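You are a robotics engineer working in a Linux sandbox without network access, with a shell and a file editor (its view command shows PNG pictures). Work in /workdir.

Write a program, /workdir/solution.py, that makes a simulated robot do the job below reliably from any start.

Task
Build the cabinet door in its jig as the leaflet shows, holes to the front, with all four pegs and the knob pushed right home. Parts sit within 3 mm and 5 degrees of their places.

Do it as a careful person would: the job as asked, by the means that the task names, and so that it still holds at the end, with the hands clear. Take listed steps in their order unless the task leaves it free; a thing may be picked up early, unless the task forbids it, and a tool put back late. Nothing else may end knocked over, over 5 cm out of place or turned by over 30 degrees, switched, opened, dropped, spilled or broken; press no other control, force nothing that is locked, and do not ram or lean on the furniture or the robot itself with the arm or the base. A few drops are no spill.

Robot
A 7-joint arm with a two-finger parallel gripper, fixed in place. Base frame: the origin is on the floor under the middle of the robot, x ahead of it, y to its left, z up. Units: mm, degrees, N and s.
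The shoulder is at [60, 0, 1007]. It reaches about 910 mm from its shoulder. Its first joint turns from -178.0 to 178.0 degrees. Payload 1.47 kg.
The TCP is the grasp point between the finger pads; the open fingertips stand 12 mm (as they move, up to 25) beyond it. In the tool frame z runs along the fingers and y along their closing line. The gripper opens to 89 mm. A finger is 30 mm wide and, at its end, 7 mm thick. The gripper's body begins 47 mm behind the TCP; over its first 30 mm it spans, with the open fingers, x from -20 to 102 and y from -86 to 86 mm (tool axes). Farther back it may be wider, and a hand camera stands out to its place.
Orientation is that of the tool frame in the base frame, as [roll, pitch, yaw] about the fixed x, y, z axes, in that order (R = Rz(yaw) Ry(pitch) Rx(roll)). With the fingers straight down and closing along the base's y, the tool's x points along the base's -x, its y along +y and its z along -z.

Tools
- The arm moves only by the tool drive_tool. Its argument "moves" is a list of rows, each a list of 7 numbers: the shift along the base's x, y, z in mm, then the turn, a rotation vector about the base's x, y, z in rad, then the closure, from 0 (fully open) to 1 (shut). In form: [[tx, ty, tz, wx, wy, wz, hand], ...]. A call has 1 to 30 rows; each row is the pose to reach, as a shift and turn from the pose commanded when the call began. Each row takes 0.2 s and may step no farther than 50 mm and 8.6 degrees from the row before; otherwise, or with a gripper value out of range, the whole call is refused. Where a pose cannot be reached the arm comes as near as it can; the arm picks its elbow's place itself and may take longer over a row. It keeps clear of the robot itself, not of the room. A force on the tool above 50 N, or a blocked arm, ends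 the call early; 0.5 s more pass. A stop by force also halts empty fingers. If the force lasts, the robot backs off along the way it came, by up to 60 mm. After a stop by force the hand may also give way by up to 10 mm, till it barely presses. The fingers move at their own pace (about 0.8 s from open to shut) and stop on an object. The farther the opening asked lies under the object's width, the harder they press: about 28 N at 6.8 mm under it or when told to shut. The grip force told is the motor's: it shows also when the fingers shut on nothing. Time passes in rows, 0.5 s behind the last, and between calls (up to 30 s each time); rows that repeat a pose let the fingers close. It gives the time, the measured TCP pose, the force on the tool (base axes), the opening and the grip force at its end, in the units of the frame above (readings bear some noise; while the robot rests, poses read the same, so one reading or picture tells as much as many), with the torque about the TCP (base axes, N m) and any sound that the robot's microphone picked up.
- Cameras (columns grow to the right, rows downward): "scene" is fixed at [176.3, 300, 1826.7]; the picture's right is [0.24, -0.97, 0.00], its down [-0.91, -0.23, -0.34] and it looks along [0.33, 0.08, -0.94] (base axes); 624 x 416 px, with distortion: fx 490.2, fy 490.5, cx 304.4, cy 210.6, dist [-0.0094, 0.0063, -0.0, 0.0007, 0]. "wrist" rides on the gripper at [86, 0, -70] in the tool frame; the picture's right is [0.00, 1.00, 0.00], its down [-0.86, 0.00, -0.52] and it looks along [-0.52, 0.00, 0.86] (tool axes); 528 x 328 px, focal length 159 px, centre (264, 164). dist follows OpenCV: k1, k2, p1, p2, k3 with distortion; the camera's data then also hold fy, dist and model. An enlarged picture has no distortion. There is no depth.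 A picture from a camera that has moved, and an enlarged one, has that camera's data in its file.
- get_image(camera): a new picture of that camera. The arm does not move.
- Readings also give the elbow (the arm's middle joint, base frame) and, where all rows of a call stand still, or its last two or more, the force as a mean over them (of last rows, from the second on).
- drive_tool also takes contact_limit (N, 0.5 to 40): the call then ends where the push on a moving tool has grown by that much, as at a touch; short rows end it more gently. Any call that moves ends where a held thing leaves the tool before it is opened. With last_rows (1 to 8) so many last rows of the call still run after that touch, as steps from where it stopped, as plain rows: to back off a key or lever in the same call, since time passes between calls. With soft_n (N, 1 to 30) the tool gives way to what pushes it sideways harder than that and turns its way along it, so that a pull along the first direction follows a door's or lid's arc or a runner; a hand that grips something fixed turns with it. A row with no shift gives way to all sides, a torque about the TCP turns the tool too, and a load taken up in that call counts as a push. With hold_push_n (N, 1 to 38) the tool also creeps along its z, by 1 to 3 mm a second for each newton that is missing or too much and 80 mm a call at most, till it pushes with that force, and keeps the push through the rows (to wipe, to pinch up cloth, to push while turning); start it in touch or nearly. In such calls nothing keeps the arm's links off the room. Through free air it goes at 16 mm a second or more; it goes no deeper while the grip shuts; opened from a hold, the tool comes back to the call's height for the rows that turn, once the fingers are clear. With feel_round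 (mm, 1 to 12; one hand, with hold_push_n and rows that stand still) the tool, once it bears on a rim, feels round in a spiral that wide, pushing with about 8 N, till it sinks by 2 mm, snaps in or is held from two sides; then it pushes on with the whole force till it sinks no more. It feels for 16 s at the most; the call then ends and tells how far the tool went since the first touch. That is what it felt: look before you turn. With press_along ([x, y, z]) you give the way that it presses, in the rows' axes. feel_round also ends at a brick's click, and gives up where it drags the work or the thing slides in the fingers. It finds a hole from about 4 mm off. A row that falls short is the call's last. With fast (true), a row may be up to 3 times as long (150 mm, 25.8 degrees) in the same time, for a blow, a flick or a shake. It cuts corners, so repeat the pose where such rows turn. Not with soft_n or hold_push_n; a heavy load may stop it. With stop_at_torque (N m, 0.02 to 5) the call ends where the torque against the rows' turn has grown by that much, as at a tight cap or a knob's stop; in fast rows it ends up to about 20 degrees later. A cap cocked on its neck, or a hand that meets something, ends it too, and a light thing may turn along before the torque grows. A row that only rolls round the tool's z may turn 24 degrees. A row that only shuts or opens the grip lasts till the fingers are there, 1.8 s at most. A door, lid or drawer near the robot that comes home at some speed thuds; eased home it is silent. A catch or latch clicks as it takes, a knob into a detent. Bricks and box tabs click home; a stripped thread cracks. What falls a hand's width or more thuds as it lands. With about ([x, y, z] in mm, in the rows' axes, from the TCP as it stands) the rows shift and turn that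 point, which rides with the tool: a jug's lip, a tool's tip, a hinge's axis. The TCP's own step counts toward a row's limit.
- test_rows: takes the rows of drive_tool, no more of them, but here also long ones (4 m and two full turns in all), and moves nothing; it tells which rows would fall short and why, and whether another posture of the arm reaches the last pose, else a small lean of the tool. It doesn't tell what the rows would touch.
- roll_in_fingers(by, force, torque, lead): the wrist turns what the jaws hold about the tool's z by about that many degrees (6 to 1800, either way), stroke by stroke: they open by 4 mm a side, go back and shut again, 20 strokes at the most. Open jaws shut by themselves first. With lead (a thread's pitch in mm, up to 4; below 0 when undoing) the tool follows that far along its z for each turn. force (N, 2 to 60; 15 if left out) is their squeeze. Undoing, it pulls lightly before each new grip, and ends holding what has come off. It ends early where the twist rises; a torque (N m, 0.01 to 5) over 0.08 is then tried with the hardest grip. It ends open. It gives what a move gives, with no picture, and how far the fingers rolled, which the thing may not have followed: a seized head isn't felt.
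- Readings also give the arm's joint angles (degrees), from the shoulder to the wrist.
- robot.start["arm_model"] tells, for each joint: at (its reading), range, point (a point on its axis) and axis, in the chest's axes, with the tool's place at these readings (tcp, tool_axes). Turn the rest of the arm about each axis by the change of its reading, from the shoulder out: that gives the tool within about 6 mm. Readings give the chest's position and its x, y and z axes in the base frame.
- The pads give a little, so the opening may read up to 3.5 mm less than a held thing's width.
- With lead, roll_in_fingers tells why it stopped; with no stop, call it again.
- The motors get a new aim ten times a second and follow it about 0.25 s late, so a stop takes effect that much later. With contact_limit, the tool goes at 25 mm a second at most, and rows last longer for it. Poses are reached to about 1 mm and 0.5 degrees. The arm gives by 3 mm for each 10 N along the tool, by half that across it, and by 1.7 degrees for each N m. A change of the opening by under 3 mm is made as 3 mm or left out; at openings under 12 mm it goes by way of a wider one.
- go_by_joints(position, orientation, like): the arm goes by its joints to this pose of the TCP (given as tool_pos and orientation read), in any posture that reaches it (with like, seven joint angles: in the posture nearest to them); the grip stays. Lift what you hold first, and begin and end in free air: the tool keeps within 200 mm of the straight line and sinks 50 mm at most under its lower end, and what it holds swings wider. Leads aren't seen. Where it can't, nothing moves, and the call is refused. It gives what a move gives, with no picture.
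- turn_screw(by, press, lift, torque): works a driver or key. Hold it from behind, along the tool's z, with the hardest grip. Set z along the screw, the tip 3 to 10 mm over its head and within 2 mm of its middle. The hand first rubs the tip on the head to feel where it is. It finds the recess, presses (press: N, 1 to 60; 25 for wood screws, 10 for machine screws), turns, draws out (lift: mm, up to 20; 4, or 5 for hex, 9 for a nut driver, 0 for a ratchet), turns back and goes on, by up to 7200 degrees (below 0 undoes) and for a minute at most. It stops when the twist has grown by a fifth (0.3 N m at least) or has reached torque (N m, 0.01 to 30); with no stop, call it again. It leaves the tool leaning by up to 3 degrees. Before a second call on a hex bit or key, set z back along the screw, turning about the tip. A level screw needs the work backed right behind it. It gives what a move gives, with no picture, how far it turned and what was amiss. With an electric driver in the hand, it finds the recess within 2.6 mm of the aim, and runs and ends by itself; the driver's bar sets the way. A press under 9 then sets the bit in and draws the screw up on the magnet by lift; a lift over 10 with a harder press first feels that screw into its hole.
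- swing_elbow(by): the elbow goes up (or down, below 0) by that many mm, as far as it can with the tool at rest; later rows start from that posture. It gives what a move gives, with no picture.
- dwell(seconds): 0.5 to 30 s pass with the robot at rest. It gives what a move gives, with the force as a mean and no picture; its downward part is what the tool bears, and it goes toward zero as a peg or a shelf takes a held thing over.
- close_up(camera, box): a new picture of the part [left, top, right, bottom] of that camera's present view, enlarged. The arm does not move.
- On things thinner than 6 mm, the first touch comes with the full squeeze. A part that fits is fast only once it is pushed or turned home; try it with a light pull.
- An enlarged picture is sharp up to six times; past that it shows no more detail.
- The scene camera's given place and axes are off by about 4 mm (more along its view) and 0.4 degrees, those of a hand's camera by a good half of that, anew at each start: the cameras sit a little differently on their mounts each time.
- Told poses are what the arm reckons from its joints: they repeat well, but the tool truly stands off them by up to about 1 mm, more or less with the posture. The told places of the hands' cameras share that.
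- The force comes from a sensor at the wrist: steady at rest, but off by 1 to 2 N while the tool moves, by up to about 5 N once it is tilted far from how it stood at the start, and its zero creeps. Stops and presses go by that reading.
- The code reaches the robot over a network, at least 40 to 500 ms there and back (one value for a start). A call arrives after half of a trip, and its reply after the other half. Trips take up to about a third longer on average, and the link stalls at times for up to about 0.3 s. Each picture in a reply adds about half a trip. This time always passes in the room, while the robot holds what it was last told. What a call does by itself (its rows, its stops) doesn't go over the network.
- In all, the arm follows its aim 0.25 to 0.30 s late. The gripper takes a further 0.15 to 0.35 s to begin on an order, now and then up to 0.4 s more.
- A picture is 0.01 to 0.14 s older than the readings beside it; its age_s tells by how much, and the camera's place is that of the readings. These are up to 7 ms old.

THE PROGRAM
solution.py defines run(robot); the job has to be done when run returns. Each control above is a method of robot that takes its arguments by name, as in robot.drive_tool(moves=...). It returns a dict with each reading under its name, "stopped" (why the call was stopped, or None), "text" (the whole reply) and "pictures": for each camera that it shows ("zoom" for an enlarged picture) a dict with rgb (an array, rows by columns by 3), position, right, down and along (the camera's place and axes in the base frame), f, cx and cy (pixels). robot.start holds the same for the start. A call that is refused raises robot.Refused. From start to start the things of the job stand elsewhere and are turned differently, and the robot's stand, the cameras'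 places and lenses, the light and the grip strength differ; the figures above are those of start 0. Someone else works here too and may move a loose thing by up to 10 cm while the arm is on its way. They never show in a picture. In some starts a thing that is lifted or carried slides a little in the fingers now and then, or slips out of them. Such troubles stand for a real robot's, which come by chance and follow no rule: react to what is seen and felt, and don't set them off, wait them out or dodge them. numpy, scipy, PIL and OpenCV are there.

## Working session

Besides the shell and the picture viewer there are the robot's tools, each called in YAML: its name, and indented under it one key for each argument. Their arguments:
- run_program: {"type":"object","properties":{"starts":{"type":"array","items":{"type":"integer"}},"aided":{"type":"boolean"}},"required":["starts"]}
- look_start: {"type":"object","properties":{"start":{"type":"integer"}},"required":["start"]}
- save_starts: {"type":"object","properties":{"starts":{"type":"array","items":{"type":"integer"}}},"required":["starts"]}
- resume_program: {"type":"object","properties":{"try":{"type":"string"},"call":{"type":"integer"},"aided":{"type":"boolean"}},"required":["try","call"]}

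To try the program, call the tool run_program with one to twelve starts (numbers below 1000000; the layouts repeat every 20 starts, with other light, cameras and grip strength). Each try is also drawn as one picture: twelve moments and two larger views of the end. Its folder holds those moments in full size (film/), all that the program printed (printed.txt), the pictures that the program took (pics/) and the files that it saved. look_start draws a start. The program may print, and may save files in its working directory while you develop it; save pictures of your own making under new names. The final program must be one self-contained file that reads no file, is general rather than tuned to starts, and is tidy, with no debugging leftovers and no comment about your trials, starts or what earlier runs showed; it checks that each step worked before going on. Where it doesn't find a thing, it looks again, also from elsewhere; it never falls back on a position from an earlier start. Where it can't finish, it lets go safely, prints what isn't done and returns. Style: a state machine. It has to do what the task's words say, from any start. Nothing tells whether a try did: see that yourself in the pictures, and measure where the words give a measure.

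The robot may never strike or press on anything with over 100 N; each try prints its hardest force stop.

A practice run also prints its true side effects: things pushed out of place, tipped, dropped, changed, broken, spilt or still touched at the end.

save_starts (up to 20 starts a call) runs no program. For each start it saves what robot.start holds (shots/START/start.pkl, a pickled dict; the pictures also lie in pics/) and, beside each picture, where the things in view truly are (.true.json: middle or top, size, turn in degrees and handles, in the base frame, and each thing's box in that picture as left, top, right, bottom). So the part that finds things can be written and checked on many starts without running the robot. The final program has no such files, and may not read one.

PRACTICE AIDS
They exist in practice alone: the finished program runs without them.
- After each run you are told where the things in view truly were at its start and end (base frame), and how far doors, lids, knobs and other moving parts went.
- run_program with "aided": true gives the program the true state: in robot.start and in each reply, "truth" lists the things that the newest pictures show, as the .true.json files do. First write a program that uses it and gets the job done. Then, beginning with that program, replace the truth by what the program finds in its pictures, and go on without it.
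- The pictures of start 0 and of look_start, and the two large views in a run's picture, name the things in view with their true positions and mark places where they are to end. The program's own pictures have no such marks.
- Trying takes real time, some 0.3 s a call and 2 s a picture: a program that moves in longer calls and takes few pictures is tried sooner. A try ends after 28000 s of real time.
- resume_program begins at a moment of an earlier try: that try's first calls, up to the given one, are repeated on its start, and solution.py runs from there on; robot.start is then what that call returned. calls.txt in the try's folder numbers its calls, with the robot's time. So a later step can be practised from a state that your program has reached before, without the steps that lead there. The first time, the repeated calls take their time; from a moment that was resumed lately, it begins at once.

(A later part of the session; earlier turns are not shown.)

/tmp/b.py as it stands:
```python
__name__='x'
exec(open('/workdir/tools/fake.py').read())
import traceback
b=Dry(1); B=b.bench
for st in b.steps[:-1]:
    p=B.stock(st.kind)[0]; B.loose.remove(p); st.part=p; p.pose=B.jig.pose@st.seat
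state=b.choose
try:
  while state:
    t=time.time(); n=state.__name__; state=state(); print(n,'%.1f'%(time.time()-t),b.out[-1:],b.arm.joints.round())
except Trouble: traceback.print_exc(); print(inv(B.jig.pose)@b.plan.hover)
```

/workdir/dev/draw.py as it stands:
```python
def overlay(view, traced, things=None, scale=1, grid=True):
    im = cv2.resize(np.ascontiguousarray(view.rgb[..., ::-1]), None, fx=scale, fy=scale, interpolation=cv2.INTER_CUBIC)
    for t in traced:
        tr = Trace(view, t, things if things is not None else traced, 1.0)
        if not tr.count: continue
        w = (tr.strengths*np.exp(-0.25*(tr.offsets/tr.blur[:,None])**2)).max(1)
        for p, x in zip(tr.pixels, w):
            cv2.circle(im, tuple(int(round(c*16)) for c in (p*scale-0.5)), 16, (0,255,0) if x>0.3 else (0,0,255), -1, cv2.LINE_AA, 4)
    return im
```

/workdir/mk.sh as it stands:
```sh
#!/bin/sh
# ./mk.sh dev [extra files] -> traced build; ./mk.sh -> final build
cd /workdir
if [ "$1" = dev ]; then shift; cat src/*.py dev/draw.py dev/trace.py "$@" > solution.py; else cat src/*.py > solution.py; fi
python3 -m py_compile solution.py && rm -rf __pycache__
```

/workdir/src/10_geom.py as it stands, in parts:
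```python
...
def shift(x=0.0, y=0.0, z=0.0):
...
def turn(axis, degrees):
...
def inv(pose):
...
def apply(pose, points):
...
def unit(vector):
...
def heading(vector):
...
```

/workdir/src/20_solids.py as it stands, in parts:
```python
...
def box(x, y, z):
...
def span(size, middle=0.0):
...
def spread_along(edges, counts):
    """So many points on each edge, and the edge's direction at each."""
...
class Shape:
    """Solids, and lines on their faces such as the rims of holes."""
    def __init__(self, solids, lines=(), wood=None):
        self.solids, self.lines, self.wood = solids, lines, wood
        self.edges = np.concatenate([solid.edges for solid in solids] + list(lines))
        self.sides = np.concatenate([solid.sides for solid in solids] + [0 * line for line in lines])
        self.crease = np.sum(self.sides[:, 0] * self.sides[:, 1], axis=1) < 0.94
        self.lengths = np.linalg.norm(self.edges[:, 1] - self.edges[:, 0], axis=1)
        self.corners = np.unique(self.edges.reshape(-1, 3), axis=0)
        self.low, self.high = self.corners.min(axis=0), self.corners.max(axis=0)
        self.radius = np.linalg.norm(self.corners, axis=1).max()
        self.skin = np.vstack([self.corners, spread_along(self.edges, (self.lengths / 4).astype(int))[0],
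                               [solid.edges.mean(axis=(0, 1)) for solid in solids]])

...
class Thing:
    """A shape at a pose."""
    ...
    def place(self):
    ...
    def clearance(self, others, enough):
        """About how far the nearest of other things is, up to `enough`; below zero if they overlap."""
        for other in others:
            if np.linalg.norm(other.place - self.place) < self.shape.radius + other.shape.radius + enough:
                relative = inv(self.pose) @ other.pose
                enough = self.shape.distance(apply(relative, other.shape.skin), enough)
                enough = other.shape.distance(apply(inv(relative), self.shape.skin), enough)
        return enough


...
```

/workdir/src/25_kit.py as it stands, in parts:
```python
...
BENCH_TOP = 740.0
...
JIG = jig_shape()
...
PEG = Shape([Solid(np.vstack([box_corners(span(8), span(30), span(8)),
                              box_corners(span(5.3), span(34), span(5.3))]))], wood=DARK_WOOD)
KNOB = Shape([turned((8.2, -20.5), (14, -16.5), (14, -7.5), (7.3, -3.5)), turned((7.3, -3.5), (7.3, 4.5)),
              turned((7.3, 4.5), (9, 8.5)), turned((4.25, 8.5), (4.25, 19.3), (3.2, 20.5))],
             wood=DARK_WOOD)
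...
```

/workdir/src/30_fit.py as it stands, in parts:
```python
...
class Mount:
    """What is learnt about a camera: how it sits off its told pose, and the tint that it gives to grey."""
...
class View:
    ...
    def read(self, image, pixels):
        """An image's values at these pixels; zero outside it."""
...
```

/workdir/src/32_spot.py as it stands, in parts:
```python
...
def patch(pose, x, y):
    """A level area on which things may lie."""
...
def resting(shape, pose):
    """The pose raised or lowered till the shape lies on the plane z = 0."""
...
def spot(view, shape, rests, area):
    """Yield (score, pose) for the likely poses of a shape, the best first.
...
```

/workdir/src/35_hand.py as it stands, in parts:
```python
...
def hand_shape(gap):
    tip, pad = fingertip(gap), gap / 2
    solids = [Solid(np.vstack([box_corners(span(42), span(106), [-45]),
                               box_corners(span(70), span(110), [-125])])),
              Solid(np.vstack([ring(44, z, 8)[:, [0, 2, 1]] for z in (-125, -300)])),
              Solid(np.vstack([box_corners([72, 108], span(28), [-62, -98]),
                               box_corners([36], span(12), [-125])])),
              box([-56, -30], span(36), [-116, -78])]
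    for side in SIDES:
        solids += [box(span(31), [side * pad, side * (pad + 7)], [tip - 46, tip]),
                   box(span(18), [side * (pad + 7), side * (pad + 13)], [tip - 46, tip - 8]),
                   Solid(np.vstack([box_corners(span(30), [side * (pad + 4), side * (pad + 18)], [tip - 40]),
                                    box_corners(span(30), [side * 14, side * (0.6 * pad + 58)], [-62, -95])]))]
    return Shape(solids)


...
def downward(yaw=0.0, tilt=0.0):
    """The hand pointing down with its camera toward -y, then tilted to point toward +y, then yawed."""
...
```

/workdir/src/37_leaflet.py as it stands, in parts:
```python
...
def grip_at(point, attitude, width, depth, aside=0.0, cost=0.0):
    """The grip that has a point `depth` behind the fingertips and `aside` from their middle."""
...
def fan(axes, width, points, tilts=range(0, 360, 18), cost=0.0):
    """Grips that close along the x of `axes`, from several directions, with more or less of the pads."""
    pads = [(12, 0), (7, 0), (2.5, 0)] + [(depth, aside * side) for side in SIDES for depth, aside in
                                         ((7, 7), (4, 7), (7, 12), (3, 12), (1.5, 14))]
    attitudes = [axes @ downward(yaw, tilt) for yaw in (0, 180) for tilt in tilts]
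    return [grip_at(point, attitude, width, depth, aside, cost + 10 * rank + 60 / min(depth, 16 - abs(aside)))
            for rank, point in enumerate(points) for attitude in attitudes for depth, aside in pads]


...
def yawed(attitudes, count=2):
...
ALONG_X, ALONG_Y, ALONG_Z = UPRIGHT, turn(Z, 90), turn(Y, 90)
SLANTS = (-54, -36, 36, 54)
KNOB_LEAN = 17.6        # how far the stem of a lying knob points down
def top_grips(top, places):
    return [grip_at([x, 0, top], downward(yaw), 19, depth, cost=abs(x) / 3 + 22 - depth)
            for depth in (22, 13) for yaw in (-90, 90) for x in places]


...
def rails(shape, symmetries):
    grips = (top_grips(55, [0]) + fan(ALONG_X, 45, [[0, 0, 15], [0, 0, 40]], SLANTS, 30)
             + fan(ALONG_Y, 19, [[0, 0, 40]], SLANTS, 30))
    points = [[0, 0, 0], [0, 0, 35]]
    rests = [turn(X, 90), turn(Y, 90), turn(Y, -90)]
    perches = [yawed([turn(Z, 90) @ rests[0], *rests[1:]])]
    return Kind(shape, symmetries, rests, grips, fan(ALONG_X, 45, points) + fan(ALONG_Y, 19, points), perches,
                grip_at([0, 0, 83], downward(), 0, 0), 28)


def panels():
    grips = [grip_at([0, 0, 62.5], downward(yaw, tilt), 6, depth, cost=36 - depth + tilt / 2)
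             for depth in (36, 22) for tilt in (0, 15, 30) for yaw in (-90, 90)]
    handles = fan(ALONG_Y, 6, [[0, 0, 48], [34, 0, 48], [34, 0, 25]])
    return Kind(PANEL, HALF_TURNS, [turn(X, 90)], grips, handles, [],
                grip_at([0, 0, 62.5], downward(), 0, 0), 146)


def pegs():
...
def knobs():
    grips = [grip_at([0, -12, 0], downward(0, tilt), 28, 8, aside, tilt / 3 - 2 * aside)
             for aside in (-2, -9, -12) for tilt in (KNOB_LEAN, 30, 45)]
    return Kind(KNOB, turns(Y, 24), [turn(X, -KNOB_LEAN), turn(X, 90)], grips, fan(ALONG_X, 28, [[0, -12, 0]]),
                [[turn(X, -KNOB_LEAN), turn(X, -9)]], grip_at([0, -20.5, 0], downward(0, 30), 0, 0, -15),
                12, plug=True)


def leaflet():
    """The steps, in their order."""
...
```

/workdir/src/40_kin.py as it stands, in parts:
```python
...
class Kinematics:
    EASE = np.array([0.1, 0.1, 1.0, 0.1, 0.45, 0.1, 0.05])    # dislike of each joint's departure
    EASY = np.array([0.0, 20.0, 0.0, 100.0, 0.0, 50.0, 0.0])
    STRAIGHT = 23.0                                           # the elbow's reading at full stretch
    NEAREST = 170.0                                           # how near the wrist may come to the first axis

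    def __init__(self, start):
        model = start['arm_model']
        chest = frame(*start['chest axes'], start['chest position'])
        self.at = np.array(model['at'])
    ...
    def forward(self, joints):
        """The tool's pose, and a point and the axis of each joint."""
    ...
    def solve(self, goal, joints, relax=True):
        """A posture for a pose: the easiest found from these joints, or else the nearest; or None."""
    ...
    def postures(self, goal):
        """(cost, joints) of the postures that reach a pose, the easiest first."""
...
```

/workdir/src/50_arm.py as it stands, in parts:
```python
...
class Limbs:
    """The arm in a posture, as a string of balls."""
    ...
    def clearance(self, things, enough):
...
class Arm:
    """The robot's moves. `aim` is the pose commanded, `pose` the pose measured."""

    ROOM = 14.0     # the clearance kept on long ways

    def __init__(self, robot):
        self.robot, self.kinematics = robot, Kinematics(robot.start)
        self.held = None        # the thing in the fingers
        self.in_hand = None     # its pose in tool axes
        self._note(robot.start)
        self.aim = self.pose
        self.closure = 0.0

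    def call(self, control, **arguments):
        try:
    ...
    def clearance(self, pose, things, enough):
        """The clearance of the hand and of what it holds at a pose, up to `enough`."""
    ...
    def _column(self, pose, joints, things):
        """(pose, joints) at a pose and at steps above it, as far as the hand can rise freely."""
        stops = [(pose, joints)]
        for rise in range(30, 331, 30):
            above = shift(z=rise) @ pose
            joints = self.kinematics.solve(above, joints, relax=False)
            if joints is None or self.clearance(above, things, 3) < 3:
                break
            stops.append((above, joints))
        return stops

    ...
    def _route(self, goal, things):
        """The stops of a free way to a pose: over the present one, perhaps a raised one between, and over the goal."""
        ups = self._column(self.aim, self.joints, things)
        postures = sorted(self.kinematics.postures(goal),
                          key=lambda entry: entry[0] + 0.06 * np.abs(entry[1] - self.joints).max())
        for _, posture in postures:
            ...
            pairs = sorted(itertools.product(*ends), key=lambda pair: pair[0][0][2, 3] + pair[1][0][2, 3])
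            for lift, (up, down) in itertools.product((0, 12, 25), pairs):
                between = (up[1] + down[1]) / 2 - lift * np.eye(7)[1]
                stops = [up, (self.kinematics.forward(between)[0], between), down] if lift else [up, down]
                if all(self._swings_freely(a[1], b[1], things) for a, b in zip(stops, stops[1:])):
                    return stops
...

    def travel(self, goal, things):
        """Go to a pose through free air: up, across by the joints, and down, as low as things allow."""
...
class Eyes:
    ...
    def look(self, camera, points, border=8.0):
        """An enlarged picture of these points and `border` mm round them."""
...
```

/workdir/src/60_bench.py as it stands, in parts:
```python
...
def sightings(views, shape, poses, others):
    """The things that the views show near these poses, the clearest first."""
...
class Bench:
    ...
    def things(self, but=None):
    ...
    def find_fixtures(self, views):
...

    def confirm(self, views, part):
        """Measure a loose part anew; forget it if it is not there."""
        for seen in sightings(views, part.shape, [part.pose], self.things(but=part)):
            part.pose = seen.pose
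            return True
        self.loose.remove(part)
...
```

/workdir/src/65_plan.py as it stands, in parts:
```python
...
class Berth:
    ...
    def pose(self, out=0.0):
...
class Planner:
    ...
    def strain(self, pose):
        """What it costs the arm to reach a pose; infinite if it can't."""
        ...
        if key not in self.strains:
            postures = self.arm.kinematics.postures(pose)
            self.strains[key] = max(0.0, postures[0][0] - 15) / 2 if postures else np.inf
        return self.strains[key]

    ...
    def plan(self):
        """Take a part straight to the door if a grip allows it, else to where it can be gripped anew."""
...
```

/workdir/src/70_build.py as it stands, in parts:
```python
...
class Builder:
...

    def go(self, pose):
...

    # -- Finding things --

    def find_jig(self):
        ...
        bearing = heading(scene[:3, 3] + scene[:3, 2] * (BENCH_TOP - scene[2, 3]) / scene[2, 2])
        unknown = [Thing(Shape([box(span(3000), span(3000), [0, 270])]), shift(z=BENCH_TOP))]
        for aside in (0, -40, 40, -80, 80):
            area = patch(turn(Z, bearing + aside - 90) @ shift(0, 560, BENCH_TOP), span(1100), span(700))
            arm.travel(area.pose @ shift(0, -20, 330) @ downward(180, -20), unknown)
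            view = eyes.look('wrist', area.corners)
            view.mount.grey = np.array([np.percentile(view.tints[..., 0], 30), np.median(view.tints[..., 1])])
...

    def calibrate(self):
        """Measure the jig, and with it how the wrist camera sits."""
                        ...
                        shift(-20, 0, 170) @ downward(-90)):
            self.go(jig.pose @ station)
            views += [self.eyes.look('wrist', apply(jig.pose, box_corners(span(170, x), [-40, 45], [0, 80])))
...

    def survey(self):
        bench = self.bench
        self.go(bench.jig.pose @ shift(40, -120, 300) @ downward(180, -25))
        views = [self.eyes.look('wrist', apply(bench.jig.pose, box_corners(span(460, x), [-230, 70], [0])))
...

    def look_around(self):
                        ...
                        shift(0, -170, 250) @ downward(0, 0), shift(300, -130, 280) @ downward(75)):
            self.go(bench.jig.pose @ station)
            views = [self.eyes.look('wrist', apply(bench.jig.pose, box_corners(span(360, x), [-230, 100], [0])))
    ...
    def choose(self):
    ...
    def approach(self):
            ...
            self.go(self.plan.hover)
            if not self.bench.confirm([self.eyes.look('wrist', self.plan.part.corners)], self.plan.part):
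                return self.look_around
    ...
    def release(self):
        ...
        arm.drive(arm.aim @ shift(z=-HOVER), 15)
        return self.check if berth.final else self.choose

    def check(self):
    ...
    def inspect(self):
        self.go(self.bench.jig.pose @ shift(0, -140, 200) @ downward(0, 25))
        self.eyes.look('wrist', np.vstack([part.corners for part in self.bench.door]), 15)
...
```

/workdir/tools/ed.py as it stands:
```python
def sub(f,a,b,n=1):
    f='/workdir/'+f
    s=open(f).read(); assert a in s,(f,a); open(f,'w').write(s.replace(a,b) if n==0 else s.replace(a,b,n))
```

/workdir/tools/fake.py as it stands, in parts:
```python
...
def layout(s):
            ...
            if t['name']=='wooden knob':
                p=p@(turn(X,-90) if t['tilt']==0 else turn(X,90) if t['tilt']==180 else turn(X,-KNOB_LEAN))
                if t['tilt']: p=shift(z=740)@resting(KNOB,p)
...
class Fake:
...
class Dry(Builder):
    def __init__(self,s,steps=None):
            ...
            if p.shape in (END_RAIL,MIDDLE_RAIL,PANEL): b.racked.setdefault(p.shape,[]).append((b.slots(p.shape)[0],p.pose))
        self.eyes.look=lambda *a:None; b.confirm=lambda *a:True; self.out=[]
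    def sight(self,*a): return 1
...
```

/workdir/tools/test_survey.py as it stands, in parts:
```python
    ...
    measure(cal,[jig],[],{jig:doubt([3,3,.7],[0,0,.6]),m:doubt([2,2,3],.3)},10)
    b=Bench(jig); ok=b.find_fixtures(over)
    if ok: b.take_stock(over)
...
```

```bash
cd /workdir && python3 - <<'EOF'
import sys; sys.path.insert(0,'/workdir/tools')
from ed import sub
sub('src/37_leaflet.py',"((7, 7), (4, 7), (7, 12)","((2, 3), (7, 7), (4, 7), (7, 12)")
sub('src/37_leaflet.py',"[[turn(X, -KNOB_LEAN), turn(X, -9)]]","[[turn(X, -KNOB_LEAN)], [turn(X, 9)]]")
sub('src/60_bench.py','''        for seen in sightings(views, part.shape, [part.pose], self.things(but=part)):
''','''        guesses = [part.pose]
        if part.shape is KNOB:      # it tips and rolls
            area = patch(shift(*part.place[:2], self.jig.place[2]), span(60), span(60))
            guesses += [pose for _, pose in itertools.islice(spot(views[0], KNOB, kind.rests, area), 4)]
        for seen in sightings(views, part.shape, guesses, self.things(but=part)):
''')
sub('src/60_bench.py',"def confirm(self, views, part)","def confirm(self, views, kind, part)")
sub('src/70_build.py',"""            if not self.bench.confirm([self.eyes.look('wrist', self.plan.part.corners)], self.plan.part):""",
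"""            view = self.eyes.look('wrist', self.plan.part.corners, 12)
            if not self.bench.confirm([view], self.step.kind, self.plan.part):""")
sub('tools/fake.py',"self.eyes.look=lambda *a:None; b.confirm=lambda *a:True; self.out=[]","""self.eyes.look=lambda *a:None; b.confirm=lambda *a:True; self.out=[]; b.find_fixtures([])""")
EOF
python3 /tmp/b.py; (timeout 500 python3 tools/fake.py 0 2 4 6 10 12 14 16 18 > /tmp/o1 & timeout 500 python3 tools/fake.py 3 5 7 9 11 13 15 17 19 > /tmp/o2; wait); cat /tmp/o1 /tmp/o2 | sed -E 's/[A-Z]{3} c0 g16 0\/-?[0-9]+>0\/-?[0-9]+ s0,0 \| //g'
```

```text
choose 0.0 [] [-42. -14.  22. 113.   5.  80. 158.]
Not done: right panel, knob stile, lower left peg, lower right peg, upper left peg, upper right peg, knob
0 22s swings 31 END c35 g16 36/89^>36/90^ s2,0 | PAN c15 g16 30/-180v>30/180v s1,0 | PAN c5 g16 18/0^>18/0^ PERCH s0,0 | PAN c5 g16 0/0>0/0 PERCH s0,0 | PAN c5 g16 0/0>0/0 PERCH s0,0 | PAN c5 g16 0/0>0/0 PERCH s0,0 | PAN c5 g16 0/0>0/0 PERCH s0,0 | PAN c5 g16 0/0>0/0 PERCH s0,0 | PAN c5 g16 0/0>0/0 PERCH s0,0 | PAN c5 g16 0/0>0/0 PERCH s0,0 | PAN c5 g16 0/0>0/0 PERCH s0,0 | PAN c5 g16 0/0>0/0 PERCH s0,0
carry: a pose is out of reach
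2 65s swings 30 PEG c9 g16 25/95v>25/90v s4,6 | PEG c9 g16 25/95v>25/90v s4,6 | PEG c15 g16 25/88v>25/90v s4,0 | PEG c15 g16 25/83v>25/90v s6,0 | KNO c15 g10 72/101v>9/-90^ PERCH s10,29 | KNO c15 g16 27/90^>0/90 PERCH s19,0 | KNO c10 g16 14/177>18/90v s1,3
approach: a pose is out of reach
Not done: upper left peg, upper right peg, knob
4 39s swings 39 PAN c8 g16 15/0v>15/0v s0,0 | PEG c2 g16 25/91v>25/90v s1,3 | PEG c12 g16 25/87v>25/90v s2,2 | PEG c24 g16 0/-92>0/-90 PERCH s0,0 | PEG c24 g16 0/-90>0/-90 PERCH s0,0 | PEG c24 g16 0/-90>0/-90 PERCH s0,0 | PEG c24 g16 0/-90>0/-90 PERCH s0,0 | PEG c24 g16 0/-90>0/-90 PERCH s0,0 | PEG c24 g16 0/-90>0/-90 PERCH s0,0 | PEG c24 g16 0/-90>0/-90 PERCH s0,0 | PEG c24 g16 0/-90>0/-90 PERCH s0,0 | PEG c24 g16 0/-90>0/-90 PERCH s0,0 | PEG c24 g16 0/-90>0/-90 PERCH s0,0
approach: there is no way to grip the knob
approach: there is no way to grip the knob
approach: there is no way to grip the knob
approach: there is no way to grip the knob
approach: there is no way to grip the knob
Not done: knob
6 72s swings 22 PEG c6 g16 25/91v>25/90v s5,6 | PEG c12 g16 25/90v>25/90v s4,5 | PEG c14 g16 25/91v>25/90v s4,0 | PEG c6 g16 25/-98v>25/90v s0,0
10 21s swings 27 HIN c50 g16 0/180>0/180 PERCH s0,0 | PEG c8 g16 25/90v>25/90v s8,5 | PEG c3 g10 25/89v>25/90v s5,4 | PEG c12 g16 25/81v>25/90v s5,0 | PEG c14 g16 25/86v>25/90v s5,1 | KNO c10 g16 0/7>18/90v s0,13
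carry: there is no free way
carry: there is no free way
carry: there is no free way
carry: there is no free way
carry: there is no free way
carry: there is no free way
carry: there is no free way
carry: there is no free way
carry: there is no free way
carry: there is no free way
Not done: right panel, knob stile, lower left peg, lower right peg, upper left peg, upper right peg, knob
12 8s swings 11 END c35 g16 36/89^>36/90^ s1,2 | PAN c15 g16 30/0v>30/0v s0,0 | PAN c29 g16 30/0v>30/0v s0,0
carry: there is no free way
carry: there is no free way
carry: there is no free way
carry: there is no free way
carry: there is no free way
carry: there is no free way
carry: there is no free way
carry: there is no free way
carry: there is no free way
carry: there is no free way
Not done: right panel, knob stile, lower left peg, lower right peg, upper left peg, upper right peg, knob
14 8s swings 11 END c35 g16 36/89^>36/90^ s1,2 | PAN c15 g16 30/0v>30/0v s0,0 | PAN c29 g16 30/0v>30/0v s0,0
Not done: right panel, knob stile, lower left peg, lower right peg, upper left peg, upper right peg, knob
16 20s swings 31 END c35 g16 36/89^>36/90^ s2,0 | PAN c15 g16 30/-180v>30/180v s1,0 | PAN c5 g16 18/0^>18/0^ PERCH s0,0 | PAN c5 g16 0/0>0/0 PERCH s0,0 | PAN c5 g16 0/0>0/0 PERCH s0,0 | PAN c5 g16 0/0>0/0 PERCH s0,0 | PAN c5 g16 0/0>0/0 PERCH s0,0 | PAN c5 g16 0/0>0/0 PERCH s0,0 | PAN c5 g16 0/0>0/0 PERCH s0,0 | PAN c5 g16 0/0>0/0 PERCH s0,0 | PAN c5 g16 0/0>0/0 PERCH s0,0 | PAN c5 g16 0/0>0/0 PERCH s0,0
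18 13s swings 26 PEG c10 g16 25/87v>25/90v s4,3 | PEG c9 g16 25/90v>25/90v s3,1 | PEG c9 g16 25/90v>25/90v s4,0 | PEG c12 g16 25/93v>25/90v s4,4 | KNO c14 g16 12/44v>30/90v s10,11
3 15s swings 25 PEG c9 g16 25/90v>25/90v s3,3 | PEG c12 g16 25/96v>25/90v s4,4 | PEG c14 g10 25/89v>25/90v s4,3 | PEG c8 g16 25/90v>25/90v s3,0 | KNO c14 g16 60/-44^>30/90v s5,0
5 14s swings 25 PEG c6 g16 25/89v>25/90v s4,6 | PEG c12 g16 25/92v>25/90v s3,6 | PEG c9 g16 25/88v>25/90v s5,0 | PEG c9 g16 25/90v>25/90v s5,0 | KNO c10 g16 0/95>18/90v s0,3
7 14s swings 25 PEG c9 g16 25/90v>25/90v s3,4 | PEG c9 g16 25/90v>25/90v s4,4 | PEG c12 g16 25/93v>25/90v s4,0 | PEG c12 g16 25/93v>25/90v s4,0 | KNO c14 g16 12/164v>30/90v s0,0
9 13s swings 25 PEG c4 g16 25/87v>25/90v s4,3 | PEG c15 g16 25/90v>25/90v s3,4 | PEG c10 g16 25/93v>25/90v s3,3 | PEG c16 g16 25/68v>25/90v s2,0 | KNO c10 g16 0/92>18/90v s0,0
11 14s swings 25 PEG c9 g16 25/90v>25/90v s3,5 | PEG c9 g16 25/90v>25/90v s4,6 | PEG c15 g16 25/80v>25/90v s4,2 | PEG c15 g16 25/81v>25/90v s4,0 | KNO c10 g16 0/13>18/90v s0,0
13 13s swings 25 PEG c6 g16 25/85v>25/90v s5,5 | PEG c8 g16 25/90v>25/90v s5,4 | PEG c12 g16 25/82v>25/90v s5,0 | PEG c15 g16 25/88v>25/90v s4,1 | KNO c14 g16 12/122v>30/90v s0,7
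15 16s swings 25 PEG c9 g16 25/90v>25/90v s3,5 | PEG c9 g16 25/95v>25/90v s4,6 | PEG c12 g16 25/95v>25/90v s3,2 | PEG c14 g16 25/82v>25/90v s5,0 | KNO c14 g16 60/-44^>30/90v s5,0
Not done: right panel, knob stile, lower left peg, lower right peg, upper left peg, upper right peg, knob
17 22s swings 31 END c35 g16 36/89^>36/90^ s2,0 | PAN c15 g16 30/-180v>30/180v s1,0 | PAN c5 g16 18/0^>18/0^ PERCH s0,0 | PAN c5 g16 0/0>0/0 PERCH s0,0 | PAN c5 g16 0/0>0/0 PERCH s0,0 | PAN c5 g16 0/0>0/0 PERCH s0,0 | PAN c5 g16 0/0>0/0 PERCH s0,0 | PAN c5 g16 0/0>0/0 PERCH s0,0 | PAN c5 g16 0/0>0/0 PERCH s0,0 | PAN c5 g16 0/0>0/0 PERCH s0,0 | PAN c5 g16 0/0>0/0 PERCH s0,0 | PAN c5 g16 0/0>0/0 PERCH s0,0
19 14s swings 25 PEG c9 g16 25/90v>25/90v s3,5 | PEG c9 g16 25/86v>25/90v s5,4 | PEG c15 g16 25/86v>25/90v s4,0 | PEG c14 g16 25/89v>25/90v s5,0 | KNO c10 g16 0/76>18/90v s0,6Traceback (most recent call last):
  File "/tmp/b.py", line 10, in <module>
    t=time.time(); n=state.__name__; state=state(); print(n,'%.1f'%(time.time()-t),b.out[-1:],b.arm.joints.round())
                                           ~~~~~^^
  File "/workdir/src/70_build.py", line 104, in approach
    self.plan = self.planner.plan()
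                ~~~~~~~~~~~~~~~~~^^
  File "/workdir/src/65_plan.py", line 154, in plan
    raise Trouble(f'there is no way to grip the {self.step.name}')
x.Trouble: there is no way to grip the knob
Traceback (most recent call last):
  File "/tmp/b.py", line 10, in <module>
    t=time.time(); n=state.__name__; state=state(); print(n,'%.1f'%(time.time()-t),b.out[-1:],b.arm.joints.round())
                                           ~~~~~^^
  File "/workdir/src/70_build.py", line 104, in approach
    self.plan = self.planner.plan()
                ~~~~~~~~~~~~~~~~~^^
  File "/workdir/src/65_plan.py", line 154, in plan
    raise Trouble(f'there is no way to grip the {self.step.name}')
x.Trouble: there is no way to grip the knob

During handling of the above exception, another exception occurred:

Traceback (most recent call last):
  File "/tmp/b.py", line 11, in <module>
    except Trouble: traceback.print_exc(); print(inv(B.jig.pose)@b.plan.hover)
                                                                 ^^^^^^^^^^^^
AttributeError: 'NoneType' object has no attribute 'hover'
```

```bash
cd /workdir && cat > /tmp/c.py <<'EOF'
__name__='x'
exec(open('/workdir/tools/fake.py').read())
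for s in (0,12):
    J,parts=layout(s); k=Fake(s).k
    if s==0: print(k.low,k.high,(k.points-k.points[0]).round())
    for lean in (0,3):
      for x in (-64,64):
        row=[]
        for yaw,tilt in [(-90,0),(90,15),(-90,15),(90,30),(-90,30),(90,45),(-90,45)]:
            g=grip_at([0,0,62.5],downward(yaw,tilt),6,58 if tilt==0 else 45)
            best=0
            for out in range(100,260,5):
                p=J@shift(x,0,139.5+out-62.5)@turn(X,lean)@shift(z=62.5)@g.pose
                if k.postures(p): best=out
                else: break
            row.append('%d/%d:%d'%(yaw,tilt,best))
        print(s,lean,x,row)
EOF
python3 /tmp/c.py
```

```text
[-175. -116. -175.   23. -175.  -95. -175.] [175. 118. 175. 181. 175. 178. 175.] [[  0.   0.   0.]
 [  0.   0.   0.]
 [  0.  -7. 293.]
 [ -2.  45. 294.]
 [-16. 396. 281.]
 [-16. 396. 281.]
 [-19. 472. 184.]]
0 0 -64 ['-90/0:145', '90/15:155', '-90/15:110', '90/30:180', '-90/30:0', '90/45:210', '-90/45:0']
0 0 64 ['-90/0:160', '90/15:145', '-90/15:150', '90/30:145', '-90/30:165', '90/45:150', '-90/45:180']
0 3 -64 ['-90/0:180', '90/15:190', '-90/15:150', '90/30:215', '-90/30:130', '90/45:240', '-90/45:110']
0 3 64 ['-90/0:195', '90/15:180', '-90/15:185', '90/30:180', '-90/30:195', '90/45:185', '-90/45:210']
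12 0 -64 ['-90/0:155', '90/15:140', '-90/15:155', '90/30:135', '-90/30:170', '90/45:135', '-90/45:190']
12 0 64 ['-90/0:115', '90/15:0', '-90/15:140', '90/30:0', '-90/30:180', '90/45:0', '-90/45:220']
12 3 -64 ['-90/0:190', '90/15:175', '-90/15:190', '90/30:170', '-90/30:205', '90/45:170', '-90/45:220']
12 3 64 ['-90/0:155', '90/15:105', '-90/15:175', '90/30:0', '-90/30:210', '90/45:0', '-90/45:250']
```

```bash
cd /workdir && python3 - <<'EOF'
import sys; sys.path.insert(0,'/workdir/tools')
from ed import sub
f='src/37_leaflet.py'
sub(f,"for depth in (22, 13)","for depth in (22, 11)")
sub(f,"SLANTS = (-54, -36, 36, 54)","SLANTS = np.array([18, 36, 54])     # tilts that lower the camera")
sub(f,'''    grips = (top_grips(55, [0]) + fan(ALONG_X, 45, [[0, 0, 15], [0, 0, 40]], SLANTS, 30)
             + fan(ALONG_Y, 19, [[0, 0, 40]], SLANTS, 30))
''','''    grips = top_grips(55, [0])
    for tilts, cost in ((SLANTS, 10), (-SLANTS, 22)):
        grips += fan(ALONG_Y, 19, [[0, 0, 40]], tilts, cost) + fan(ALONG_X, 45, [[0, 0, 35], [0, 0, 10]], tilts, cost)
''')
sub(f,'''    grips = [grip_at([0, 0, 62.5], downward(yaw, tilt), 6, depth, cost=36 - depth + tilt / 2)
             for depth in (36, 22) for tilt in (0, 15, 30) for yaw in (-90, 90)]
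''','''    grips = [grip_at([0, 0, 62.5], downward(yaw, tilt), 6, depth, cost=abs(depth - 36) / 10 + abs(tilt) / 5)
             for depth in (36, 46, 56) for tilt in range(-45, 46, 15) for yaw in (-90, 90)]
    grips += fan(ALONG_Y, 6, [[x, 0, 50] for x in (0, 25, -25)], [0, *SLANTS, *-SLANTS], 25)
''')
sub(f,"[[turn(X, -KNOB_LEAN)], [turn(X, 9)]]","[yawed([turn(X, -KNOB_LEAN), turn(X, 9)], 4)]")
f='src/50_arm.py'
sub(f,"range(30, 331, 30)","(25, 50, 85, 125, 170, 220, 280)")
sub(f,'''            for lift, (up, down) in itertools.product((0, 12, 25), pairs):
                between = (up[1] + down[1]) / 2 - lift * np.eye(7)[1]
                stops = [up, (self.kinematics.forward(between)[0], between), down] if lift else [up, down]
''','''            for detour, (up, down) in itertools.product(self.DETOURS, pairs):
                stops = [up, down]
                if detour:
                    slewed, bent, raised = detour
                    between = up[1] + np.r_[slewed, [bent] * 6] * (down[1] - up[1]) - raised * np.eye(7)[1]
                    stops.insert(1, (self.kinematics.forward(between)[0], between))
''')
sub(f,'''on long ways
''','''on long ways
    # Postures on the way: how much of the first joint's and of the others' turns is done, and how far it is raised.
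    DETOURS = [None, (0.5, 0.5, 12), (0, 1, 0), (1, 0, 0), (0, 0.5, 20), (1, 0.5, 20)]
''')
sub(f,"perhaps a raised one between","perhaps a detour")
f='src/65_plan.py'
sub(f,'''            postures = self.arm.kinematics.postures(pose)
            self.strains[key] = max(0.0, postures[0][0] - 15) / 2 if postures else np.inf
''','''            kinematics, fixed = self.arm.kinematics, [self.bench.bounds, *self.bench.door]
            self.strains[key] = min([max(0.0, cost - 15) / 2 for cost, joints in kinematics.postures(pose)
                                     if Limbs(kinematics, joints).clearance(fixed, 16) > 15], default=np.inf)
''')
sub('src/60_bench.py','''    def confirm(self''','''    def settled(self, kind, pose):
        """The pose in which a part comes to rest if it is let go on the bench."""
        turned = shift(*-pose[:3, 3]) @ pose
        ups = [(turned @ symmetry @ inv(rest))[:3, 2] for rest in kind.rests for symmetry in kind.symmetries]
        up = max(ups, key=lambda up: up[2])
        if up[2] > 0.85:
            turned = turn(unit(np.cross(up, Z)), np.degrees(np.arccos(min(up[2], 1)))) @ turned
        return shift(*pose[:2, 3], self.jig.place[2]) @ resting(kind.shape, turned)

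    def confirm(self''')
sub('src/70_build.py','''        return self.check if berth.final else self.choose
''','''        if berth.final:
            return self.check
        if berth.host.shape is JIG:
            part.pose = self.bench.settled(self.step.kind, part.pose)
        return self.choose
''')
sub('tools/test_survey.py',"b=Bench(jig)","b=Bench(jig,leaflet())")
EOF
cat > /tmp/c.py <<'EOF'
__name__='x'
exec(open('/workdir/tools/fake.py').read())
J,parts=layout(4); k=Fake(4).k
g=pegs().grips[5]
for y in (-83,-41):
  goal=J@shift(-127.5,y,210)@g.pose
  bearing=heading(apply(goal,[0,0,-200])-k.points[0])
  for roll in (-120,120):
    for j3 in (-25,0,25):
        j=k.solve(goal,[bearing-j3,20,j3,100,0,50,roll]); print(y,roll,j3,None if j is None else (j.round(),np.linalg.norm(k.strain(j)[0])))
EOF
python3 /tmp/c.py; python3 tools/test_survey.py 6 14 17 | grep -o "KNOB 0.*\|^[0-9].*"
```

```text
-83 -120 -25 (array([  82.,  -14.,  -34.,  139.,  -19.,   29., -163.]), np.float64(48.37392079729943))
-83 -120 0 (array([  82.,  -14.,  -34.,  139.,  -19.,   29., -163.]), np.float64(48.37531179094657))
-83 -120 25 (array([  82.,  -14.,  -34.,  139.,  -19.,   29., -163.]), np.float64(48.37657094921443))
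-83 120 -25 (array([ -5., -19.,  52., 138.,  27.,  31., 163.]), np.float64(61.67910949922083))
-83 120 0 (array([ -5., -19.,  52., 138.,  27.,  31., 163.]), np.float64(61.68259912862965))
-83 120 25 (array([ -5., -19.,  52., 138.,  27.,  31., 163.]), np.float64(61.680436192504956))
-41 -120 -25 None
-41 -120 0 None
-41 -120 25 None
-41 120 -25 None
-41 120 0 None
-41 120 25 None
6 True 12 14s
KNOB 0.48 [ 395 -172  108] e2
14 True 12 13s
KNOB 0.56 [ 414 -135  161] e1
17 True 12 14s
KNOB 0.47 [ 407 -160  -13] e1
```

```bash
cd /workdir && python3 - <<'EOF'
import sys; sys.path.insert(0,'/workdir/tools')
from ed import sub
sub('src/40_kin.py',"[0.1, 0.1, 1.0, 0.1, 0.45, 0.1, 0.05]","[0.1, 0.1, 0.4, 0.1, 0.45, 0.1, 0.05]")
sub('tools/fake.py',"""                p=p@(turn""","""                if s in (6,14,17): p=shift(*t['centre'])@R@turn(Z,{6:108,14:161,17:-13}[s])
                p=p@(turn""")
EOF
python3 /tmp/c.py | cut -c1-100; cat > tools/fakeall.sh <<'EOF'
cd /workdir; (timeout 550 python3 tools/fake.py $1 > /tmp/o1 2>&1 & timeout 550 python3 tools/fake.py $2 > /tmp/o2 2>&1; wait); cat /tmp/o1 /tmp/o2 | uniq | sed -E 's/[A-Z]{3} c0 g16 0\/-?[0-9]+>0\/-?[0-9]+ s[0-5],[0-5] \| //g; s/PEG c[0-9]+ g1[06] 25\/[0-9]+v>25\/90v s[0-9],[0-9] \| //g' | cut -c1-420
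EOF
sh tools/fakeall.sh "0 2 4 10 12" "1 6 14 17 13"
```

```text
-83 -120 -25 (array([ 100.,  -18.,  -51.,  138.,  -30.,   32., -156.]), np.float64(29.23339921374303
-83 -120 0 (array([ 100.,  -18.,  -51.,  138.,  -30.,   32., -156.]), np.float64(29.23334721333584))
-83 -120 25 (array([ 100.,  -18.,  -51.,  138.,  -30.,   32., -156.]), np.float64(29.23333367372353)
-83 120 -25 (array([-17., -25.,  62., 137.,  38.,  34., 155.]), np.float64(32.548211076536745))
-83 120 0 (array([-17., -25.,  62., 137.,  38.,  34., 155.]), np.float64(32.5482382073332))
-83 120 25 (array([-17., -25.,  62., 137.,  38.,  34., 155.]), np.float64(32.5481934469471))
-41 -120 -25 (array([ 126.,  -16.,  -77.,  129.,  -31.,   32., -155.]), np.float64(37.67729313852473
-41 -120 0 (array([ 126.,  -16.,  -77.,  129.,  -31.,   32., -155.]), np.float64(37.67739401325653))
-41 -120 25 (array([ 126.,  -16.,  -77.,  129.,  -31.,   32., -155.]), np.float64(37.677994584173916
-41 120 -25 (array([-36., -23.,  80., 128.,  39.,  35., 155.]), np.float64(38.29886533515192))
-41 120 0 (array([-36., -23.,  80., 128.,  39.,  35., 155.]), np.float64(38.29894884202406))
-41 120 25 (array([-36., -23.,  80., 128.,  39.,  35., 155.]), np.float64(38.298798364363506))
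0 20s swings 26 END c15 g16 18/89v>18/89v s0,5 | PAN c5 g16 15/-180^>15/-180^ s0,0 | PAN c5 g16 15/0^>15/0^ s0,0 | KNO c19 g16 45/59^>45/90v s0,1
2 41s swings 28 KNO c20 g16 72/116^>9/0v PERCH s5,0 | KNO c10 g16 0/0>18/90v s0,0
4 13s swings 27 PAN c3 g16 15/0v>15/0v s0,0 | KNO c14 g16 60/30^>30/90v s1,0
10 13s swings 25 HIN c11 g16 0/-180>0/-180 s0,0 | KNO c10 g16 0/7>18/90v s0,5
12 18s swings 29 END c15 g16 18/89v>18/89v s0,0 | PAN c5 g16 15/0^>15/0^ s0,0 | PAN c6 g16 30/0^>30/0^ s0,0 | PEG c9 g16 25/90v>25/90v s0,12 | KNO c9 g16 36/-8v>9/0v PERCH s0,0 | KNO c10 g16 0/0>18/90v s0,0
approach: a pose is out of reach
approach: there is no way to grip the knob
Not done: knob
1 73s swings 23 PEG c12 g16 25/95v>25/90v s3,0
6 14s swings 25 PEG c16 g5 25/82v>25/90v s11,0 | KNO c30 g10 14/-74>18/90v s0,3
14 24s swings 29 END c15 g16 18/89v>18/89v s0,0 | PAN c5 g16 15/0^>15/0^ s0,0 | PAN c6 g16 30/0^>30/0^ s0,0 | PEG c15 g16 25/90v>25/90v s0,12 | KNO c20 g5 29/-24>0/180 PERCH s0,0 | KNO c10 g16 0/180>18/90v s0,0
17 16s swings 26 END c15 g16 18/89v>18/89v s0,5 | PAN c5 g16 15/-180^>15/-180^ s0,0 | PAN c5 g16 15/0^>15/0^ s0,0 | KNO c34 g5 12/77v>30/90v s0,8
13 12s swings 25 KNO c10 g16 0/-57>18/90v s0,5
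```

```bash
cd /workdir && python3 - <<'EOF'
import sys; sys.path.insert(0,'/workdir/tools')
from ed import sub
sub('src/37_leaflet.py',"((2, 3), (7, 7)","((1.5, 3), (7, 7)")
sub('src/35_hand.py',"box([-56, -30], span(36), [-116, -78])","box([-58, -30], span(40), [-118, -76])")
sub('src/20_solids.py',"""        self.skin = np.vstack([self.corners, spread_along(self.edges, (self.lengths / 4).astype(int))[0],""",
"""        counts = (self.lengths / max(4, self.radius / 50)).astype(int)
        self.skin = np.vstack([self.corners, spread_along(self.edges, counts)[0],""")
sub('src/20_solids.py',"""            if np.linalg.norm(other.place - self.place) < self.shape.radius + other.shape.radius + enough:""",
"""            distance = np.linalg.norm(other.place - self.place)
            if enough > -3 and distance < self.shape.radius + other.shape.radius + enough:""")
EOF
sh tools/fakeall.sh "2" "1"; ./mk.sh dev
```

```text
2 27s swings 28 KNO c20 g16 72/116^>9/0v PERCH s5,0 | KNO c10 g16 0/0>18/90v s0,0
approach: a pose is out of reach
1 26s swings 28 KNO c40 g16 18/123v>63/0^ PERCH s0,8 | KNO c10 g16 0/0>18/90v s0,0
```

run_program:
  starts: [0,1,12,6]
  aided: true

```text
start 0: the program ran to its end; ended at 0 s after 0 calls; force stops 0; side effects: none; picture: runs/013_start0/film.png
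truly, at the start (base frame, mm): hinge stile middle [404.0, 416.0, 762.0], turned -43.0 degrees; knob stile middle [344.0, 390.0, 762.0], turned -48.0 degrees; end rail middle [212.0, 559.0, 829.0], turned -45.0 degrees; middle rail middle [269.0, 615.0, 829.0], turned -45.0 degrees; end rail middle [325.0, 672.0, 829.0], turned 135.0 degrees; door panel middle [636.0, 269.0, 808.0], turned -45.0 degrees; door panel middle [686.0, 318.0, 808.0], turned -45.0 degrees; square peg middle [527.0, 244.0, 766.0], turned -45.0 degrees; square peg middle [550.0, 215.0, 766.0], turned -43.0 degrees; square peg middle [583.0, 187.0, 766.0], turned -45.0 degrees; square peg middle [607.0, 159.0, 766.0], turned -42.0 degrees; wooden knob middle [649.0, 122.0, 772.0], turned -45.0 degrees
truly, at the end (base frame, mm): hinge stile middle [404.0, 416.0, 762.0], turned -43.0 degrees; knob stile middle [344.0, 390.0, 762.0], turned -48.0 degrees; end rail middle [212.0, 559.0, 829.0], turned -45.0 degrees; middle rail middle [269.0, 615.0, 829.0], turned -45.0 degrees; end rail middle [325.0, 672.0, 829.0], turned 135.0 degrees; door panel middle [636.0, 269.0, 808.0], turned -45.0 degrees; door panel middle [686.0, 318.0, 808.0], turned -45.0 degrees; square peg middle [527.0, 244.0, 766.0], turned -45.0 degrees; square peg middle [550.0, 215.0, 766.0], turned -43.0 degrees; square peg middle [583.0, 187.0, 766.0], turned -45.0 degrees; square peg middle [607.0, 159.0, 766.0], turned -42.0 degrees; wooden knob middle [649.0, 122.0, 772.0], turned -45.0 degrees
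find_jig: there is no free way
find_jig: there is no free way
find_jig: there is no free way
find_jig: there is no free way
find_jig: there is no free way
find_jig: there is no free way
find_jig: there is no free way
find_jig: there is no free way
find_jig: there is no free way
find_jig: there is no free way
Not done: hinge stile, left rail, middle rail, right rail, left panel, right panel, knob stile, lower left peg, lower right peg, upper left peg, upper right peg, knob

start 1: the program ran to its end; ended at 0 s after 0 calls; force stops 0; side effects: none; picture: runs/013_start1/film.png
truly, at the start (base frame, mm): hinge stile middle [439.0, 244.0, 762.0], turned -46.0 degrees; knob stile middle [407.0, 179.0, 762.0], turned -46.0 degrees; end rail middle [247.0, 382.0, 829.0], turned -45.0 degrees; middle rail middle [304.0, 438.0, 829.0], turned -45.0 degrees; end rail middle [361.0, 495.0, 829.0], turned 135.0 degrees; door panel middle [672.0, 92.0, 808.0], turned -45.0 degrees; door panel middle [721.0, 142.0, 808.0], turned -45.0 degrees; square peg middle [561.0, 69.0, 766.0], turned -40.0 degrees; square peg middle [590.0, 39.0, 766.0], turned -45.0 degrees; square peg middle [619.0, 11.0, 766.0], turned -45.0 degrees; square peg middle [647.0, -18.0, 766.0], turned -45.0 degrees; wooden knob middle [739.0, -82.0, 760.0], turned -42.0 degrees
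truly, at the end (base frame, mm): hinge stile middle [439.0, 244.0, 762.0], turned -46.0 degrees; knob stile middle [407.0, 179.0, 762.0], turned -46.0 degrees; end rail middle [247.0, 382.0, 829.0], turned -45.0 degrees; middle rail middle [304.0, 438.0, 829.0], turned -45.0 degrees; end rail middle [361.0, 495.0, 829.0], turned 135.0 degrees; door panel middle [672.0, 92.0, 808.0], turned -45.0 degrees; door panel middle [721.0, 142.0, 808.0], turned -45.0 degrees; square peg middle [561.0, 69.0, 766.0], turned -40.0 degrees; square peg middle [590.0, 39.0, 766.0], turned -45.0 degrees; square peg middle [619.0, 11.0, 766.0], turned -45.0 degrees; square peg middle [647.0, -18.0, 766.0], turned -45.0 degrees; wooden knob middle [739.0, -82.0, 760.0], turned -42.0 degrees
find_jig: there is no free way
find_jig: there is no free way
find_jig: there is no free way
find_jig: there is no free way
find_jig: there is no free way
find_jig: there is no free way
find_jig: there is no free way
find_jig: there is no free way
find_jig: there is no free way
find_jig: there is no free way
Not done: hinge stile, left rail, middle rail, right rail, left panel, right panel, knob stile, lower left peg, lower right peg, upper left peg, upper right peg, knob

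start 12: the program ran to its end; ended at 0 s after 0 calls; force stops 0; side effects: none; picture: runs/013_start12/film.png
truly, at the start (base frame, mm): hinge stile middle [531.0, 331.0, 762.0], turned -41.0 degrees; knob stile middle [463.0, 247.0, 762.0], turned -48.0 degrees; end rail middle [318.0, 453.0, 829.0], turned -45.0 degrees; middle rail middle [375.0, 509.0, 829.0], turned -45.0 degrees; end rail middle [431.0, 566.0, 829.0], turned 135.0 degrees; door panel middle [742.0, 163.0, 808.0], turned -45.0 degrees; door panel middle [792.0, 212.0, 808.0], turned -45.0 degrees; square peg middle [630.0, 138.0, 766.0], turned -48.0 degrees; square peg middle [661.0, 110.0, 766.0], turned -45.0 degrees; square peg middle [692.0, 77.0, 766.0], turned -51.0 degrees; square peg middle [720.0, 53.0, 766.0], turned -44.0 degrees; wooden knob middle [818.0, -41.0, 751.0], turned 37.0 degrees
truly, at the end (base frame, mm): hinge stile middle [531.0, 331.0, 762.0], turned -41.0 degrees; knob stile middle [463.0, 247.0, 762.0], turned -48.0 degrees; end rail middle [318.0, 453.0, 829.0], turned -45.0 degrees; middle rail middle [375.0, 509.0, 829.0], turned -45.0 degrees; end rail middle [431.0, 566.0, 829.0], turned 135.0 degrees; door panel middle [742.0, 163.0, 808.0], turned -45.0 degrees; door panel middle [792.0, 212.0, 808.0], turned -45.0 degrees; square peg middle [630.0, 138.0, 766.0], turned -48.0 degrees; square peg middle [661.0, 110.0, 766.0], turned -45.0 degrees; square peg middle [692.0, 77.0, 766.0], turned -51.0 degrees; square peg middle [720.0, 53.0, 766.0], turned -44.0 degrees; wooden knob middle [818.0, -41.0, 751.0], turned 37.0 degrees
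find_jig: there is no free way
find_jig: there is no free way
find_jig: there is no free way
find_jig: there is no free way
find_jig: there is no free way
find_jig: there is no free way
find_jig: there is no free way
find_jig: there is no free way
find_jig: there is no free way
find_jig: there is no free way
Not done: hinge stile, left rail, middle rail, right rail, left panel, right panel, knob stile, lower left peg, lower right peg, upper left peg, upper right peg, knob

start 6: the program ran to its end; ended at 0 s after 0 calls; force stops 0; side effects: none; picture: runs/013_start6/film.png
truly, at the start (base frame, mm): hinge stile middle [328.0, 322.0, 762.0], turned -43.0 degrees; knob stile middle [258.0, 271.0, 762.0], turned -58.0 degrees; end rail middle [106.0, 453.0, 829.0], turned -45.0 degrees; middle rail middle [163.0, 509.0, 829.0], turned -45.0 degrees; end rail middle [219.0, 566.0, 829.0], turned 135.0 degrees; door panel middle [530.0, 163.0, 808.0], turned -45.0 degrees; door panel middle [580.0, 212.0, 808.0], turned -45.0 degrees; square peg middle [428.0, 136.0, 766.0], turned -53.0 degrees; square peg middle [452.0, 104.0, 766.0], turned -44.0 degrees; square peg middle [488.0, 75.0, 766.0], turned -44.0 degrees; square peg middle [506.0, 53.0, 766.0], turned -45.0 degrees; wooden knob middle [538.0, -22.0, 751.0], turned -176.0 degrees
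truly, at the end (base frame, mm): hinge stile middle [328.0, 322.0, 762.0], turned -43.0 degrees; knob stile middle [258.0, 271.0, 762.0], turned -58.0 degrees; end rail middle [106.0, 453.0, 829.0], turned -45.0 degrees; middle rail middle [163.0, 509.0, 829.0], turned -45.0 degrees; end rail middle [219.0, 566.0, 829.0], turned 135.0 degrees; door panel middle [530.0, 163.0, 808.0], turned -45.0 degrees; door panel middle [580.0, 212.0, 808.0], turned -45.0 degrees; square peg middle [428.0, 136.0, 766.0], turned -53.0 degrees; square peg middle [452.0, 104.0, 766.0], turned -44.0 degrees; square peg middle [488.0, 75.0, 766.0], turned -44.0 degrees; square peg middle [506.0, 53.0, 766.0], turned -45.0 degrees; wooden knob middle [538.0, -22.0, 751.0], turned -176.0 degrees
find_jig: there is no free way
find_jig: there is no free way
find_jig: there is no free way
find_jig: there is no free way
find_jig: there is no free way
find_jig: there is no free way
find_jig: there is no free way
find_jig: there is no free way
find_jig: there is no free way
find_jig: there is no free way
Not done: hinge stile, left rail, middle rail, right rail, left panel, right panel, knob stile, lower left peg, lower right peg, upper left peg, upper right peg, knob
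```

```bash
cd /workdir && python3 - <<'EOF'
import sys; sys.path.insert(0,'/workdir/tools')
from ed import sub
sub('src/70_build.py',"""        unknown = [Thing(Shape([box(span(3000), span(3000), [0, 270])]), shift(z=BENCH_TOP))]
""","")
sub('src/70_build.py',"""            arm.travel(area.pose @ shift(0, -20, 330) @ downward(180, -20), unknown)
""","""            unknown = Thing(Shape([box(span(1100), span(700), [0, 270])]), area.pose)
            arm.travel(area.pose @ shift(0, -20, 330) @ downward(180, -20), [unknown])
""")
EOF
cat > /tmp/c.py <<'EOF'
__name__='x'
exec(open('/workdir/tools/fake.py').read())
class F: support=1
measure=lambda *a:F
for s in (0,1,2,4,6,10,11,12):
    b=Dry(s); B=b.bench; search=lambda *a:[B.jig]; Bench=lambda *a:B
    class V: mount=Mount(); tints=np.zeros((2,2,2))
    b.eyes.look=lambda *a:V; B.take_stock=lambda v:0
    try:
        b.find_jig(); b.calibrate(); b.survey(); b.choose(); b.look_around(); print(s,'ok')
    except Trouble as t:
        import traceback; print(s,t,[f.name for f in traceback.extract_tb(t.__traceback__)])
    Bench=type(B)
EOF
python3 /tmp/c.py; ./mk.sh dev
```

```text
0 a pose is out of reach ['<module>', 'look_around', 'go', 'travel', '_route']
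1 ok
2 ok
4 ok
6 ok
10 ok
11 ok
12 a pose is out of reach ['<module>', 'survey', 'go', 'travel', '_route']
```

```bash
cd /workdir && python3 - <<'EOF'
import sys; sys.path.insert(0,'/workdir/tools')
from ed import sub
f='src/70_build.py'
sub(f,"""    # -- Finding things --
""","""    def stand_at(self, station):
        \"\"\"Go to a pose on the jig, or as near to it as the arm reaches with ease.\"\"\"
        pose = self.bench.jig.pose @ station
        for _ in range(12):
            if any(strain < 45 for strain, _ in self.arm.kinematics.postures(pose)):
                break
            pose = shift(*(25 * np.sign(450 - np.linalg.norm(pose[:2, 3])) * unit(pose[:2, 3]))) @ pose
        self.go(pose)

    # -- Finding things --
""")
sub(f,"self.go(jig.pose @ station)","self.stand_at(station)")
sub(f,"self.go(bench.jig.pose @ station)","self.stand_at(station)")
sub(f,"self.go(bench.jig.pose @ ","self.stand_at(",0)
sub(f,"self.go(self.bench.jig.pose @ ","self.stand_at(",0)
EOF
python3 /tmp/c.py; ./mk.sh dev
```

```text
0 ok
1 ok
2 ok
4 ok
6 ok
10 ok
11 ok
12 ok
```

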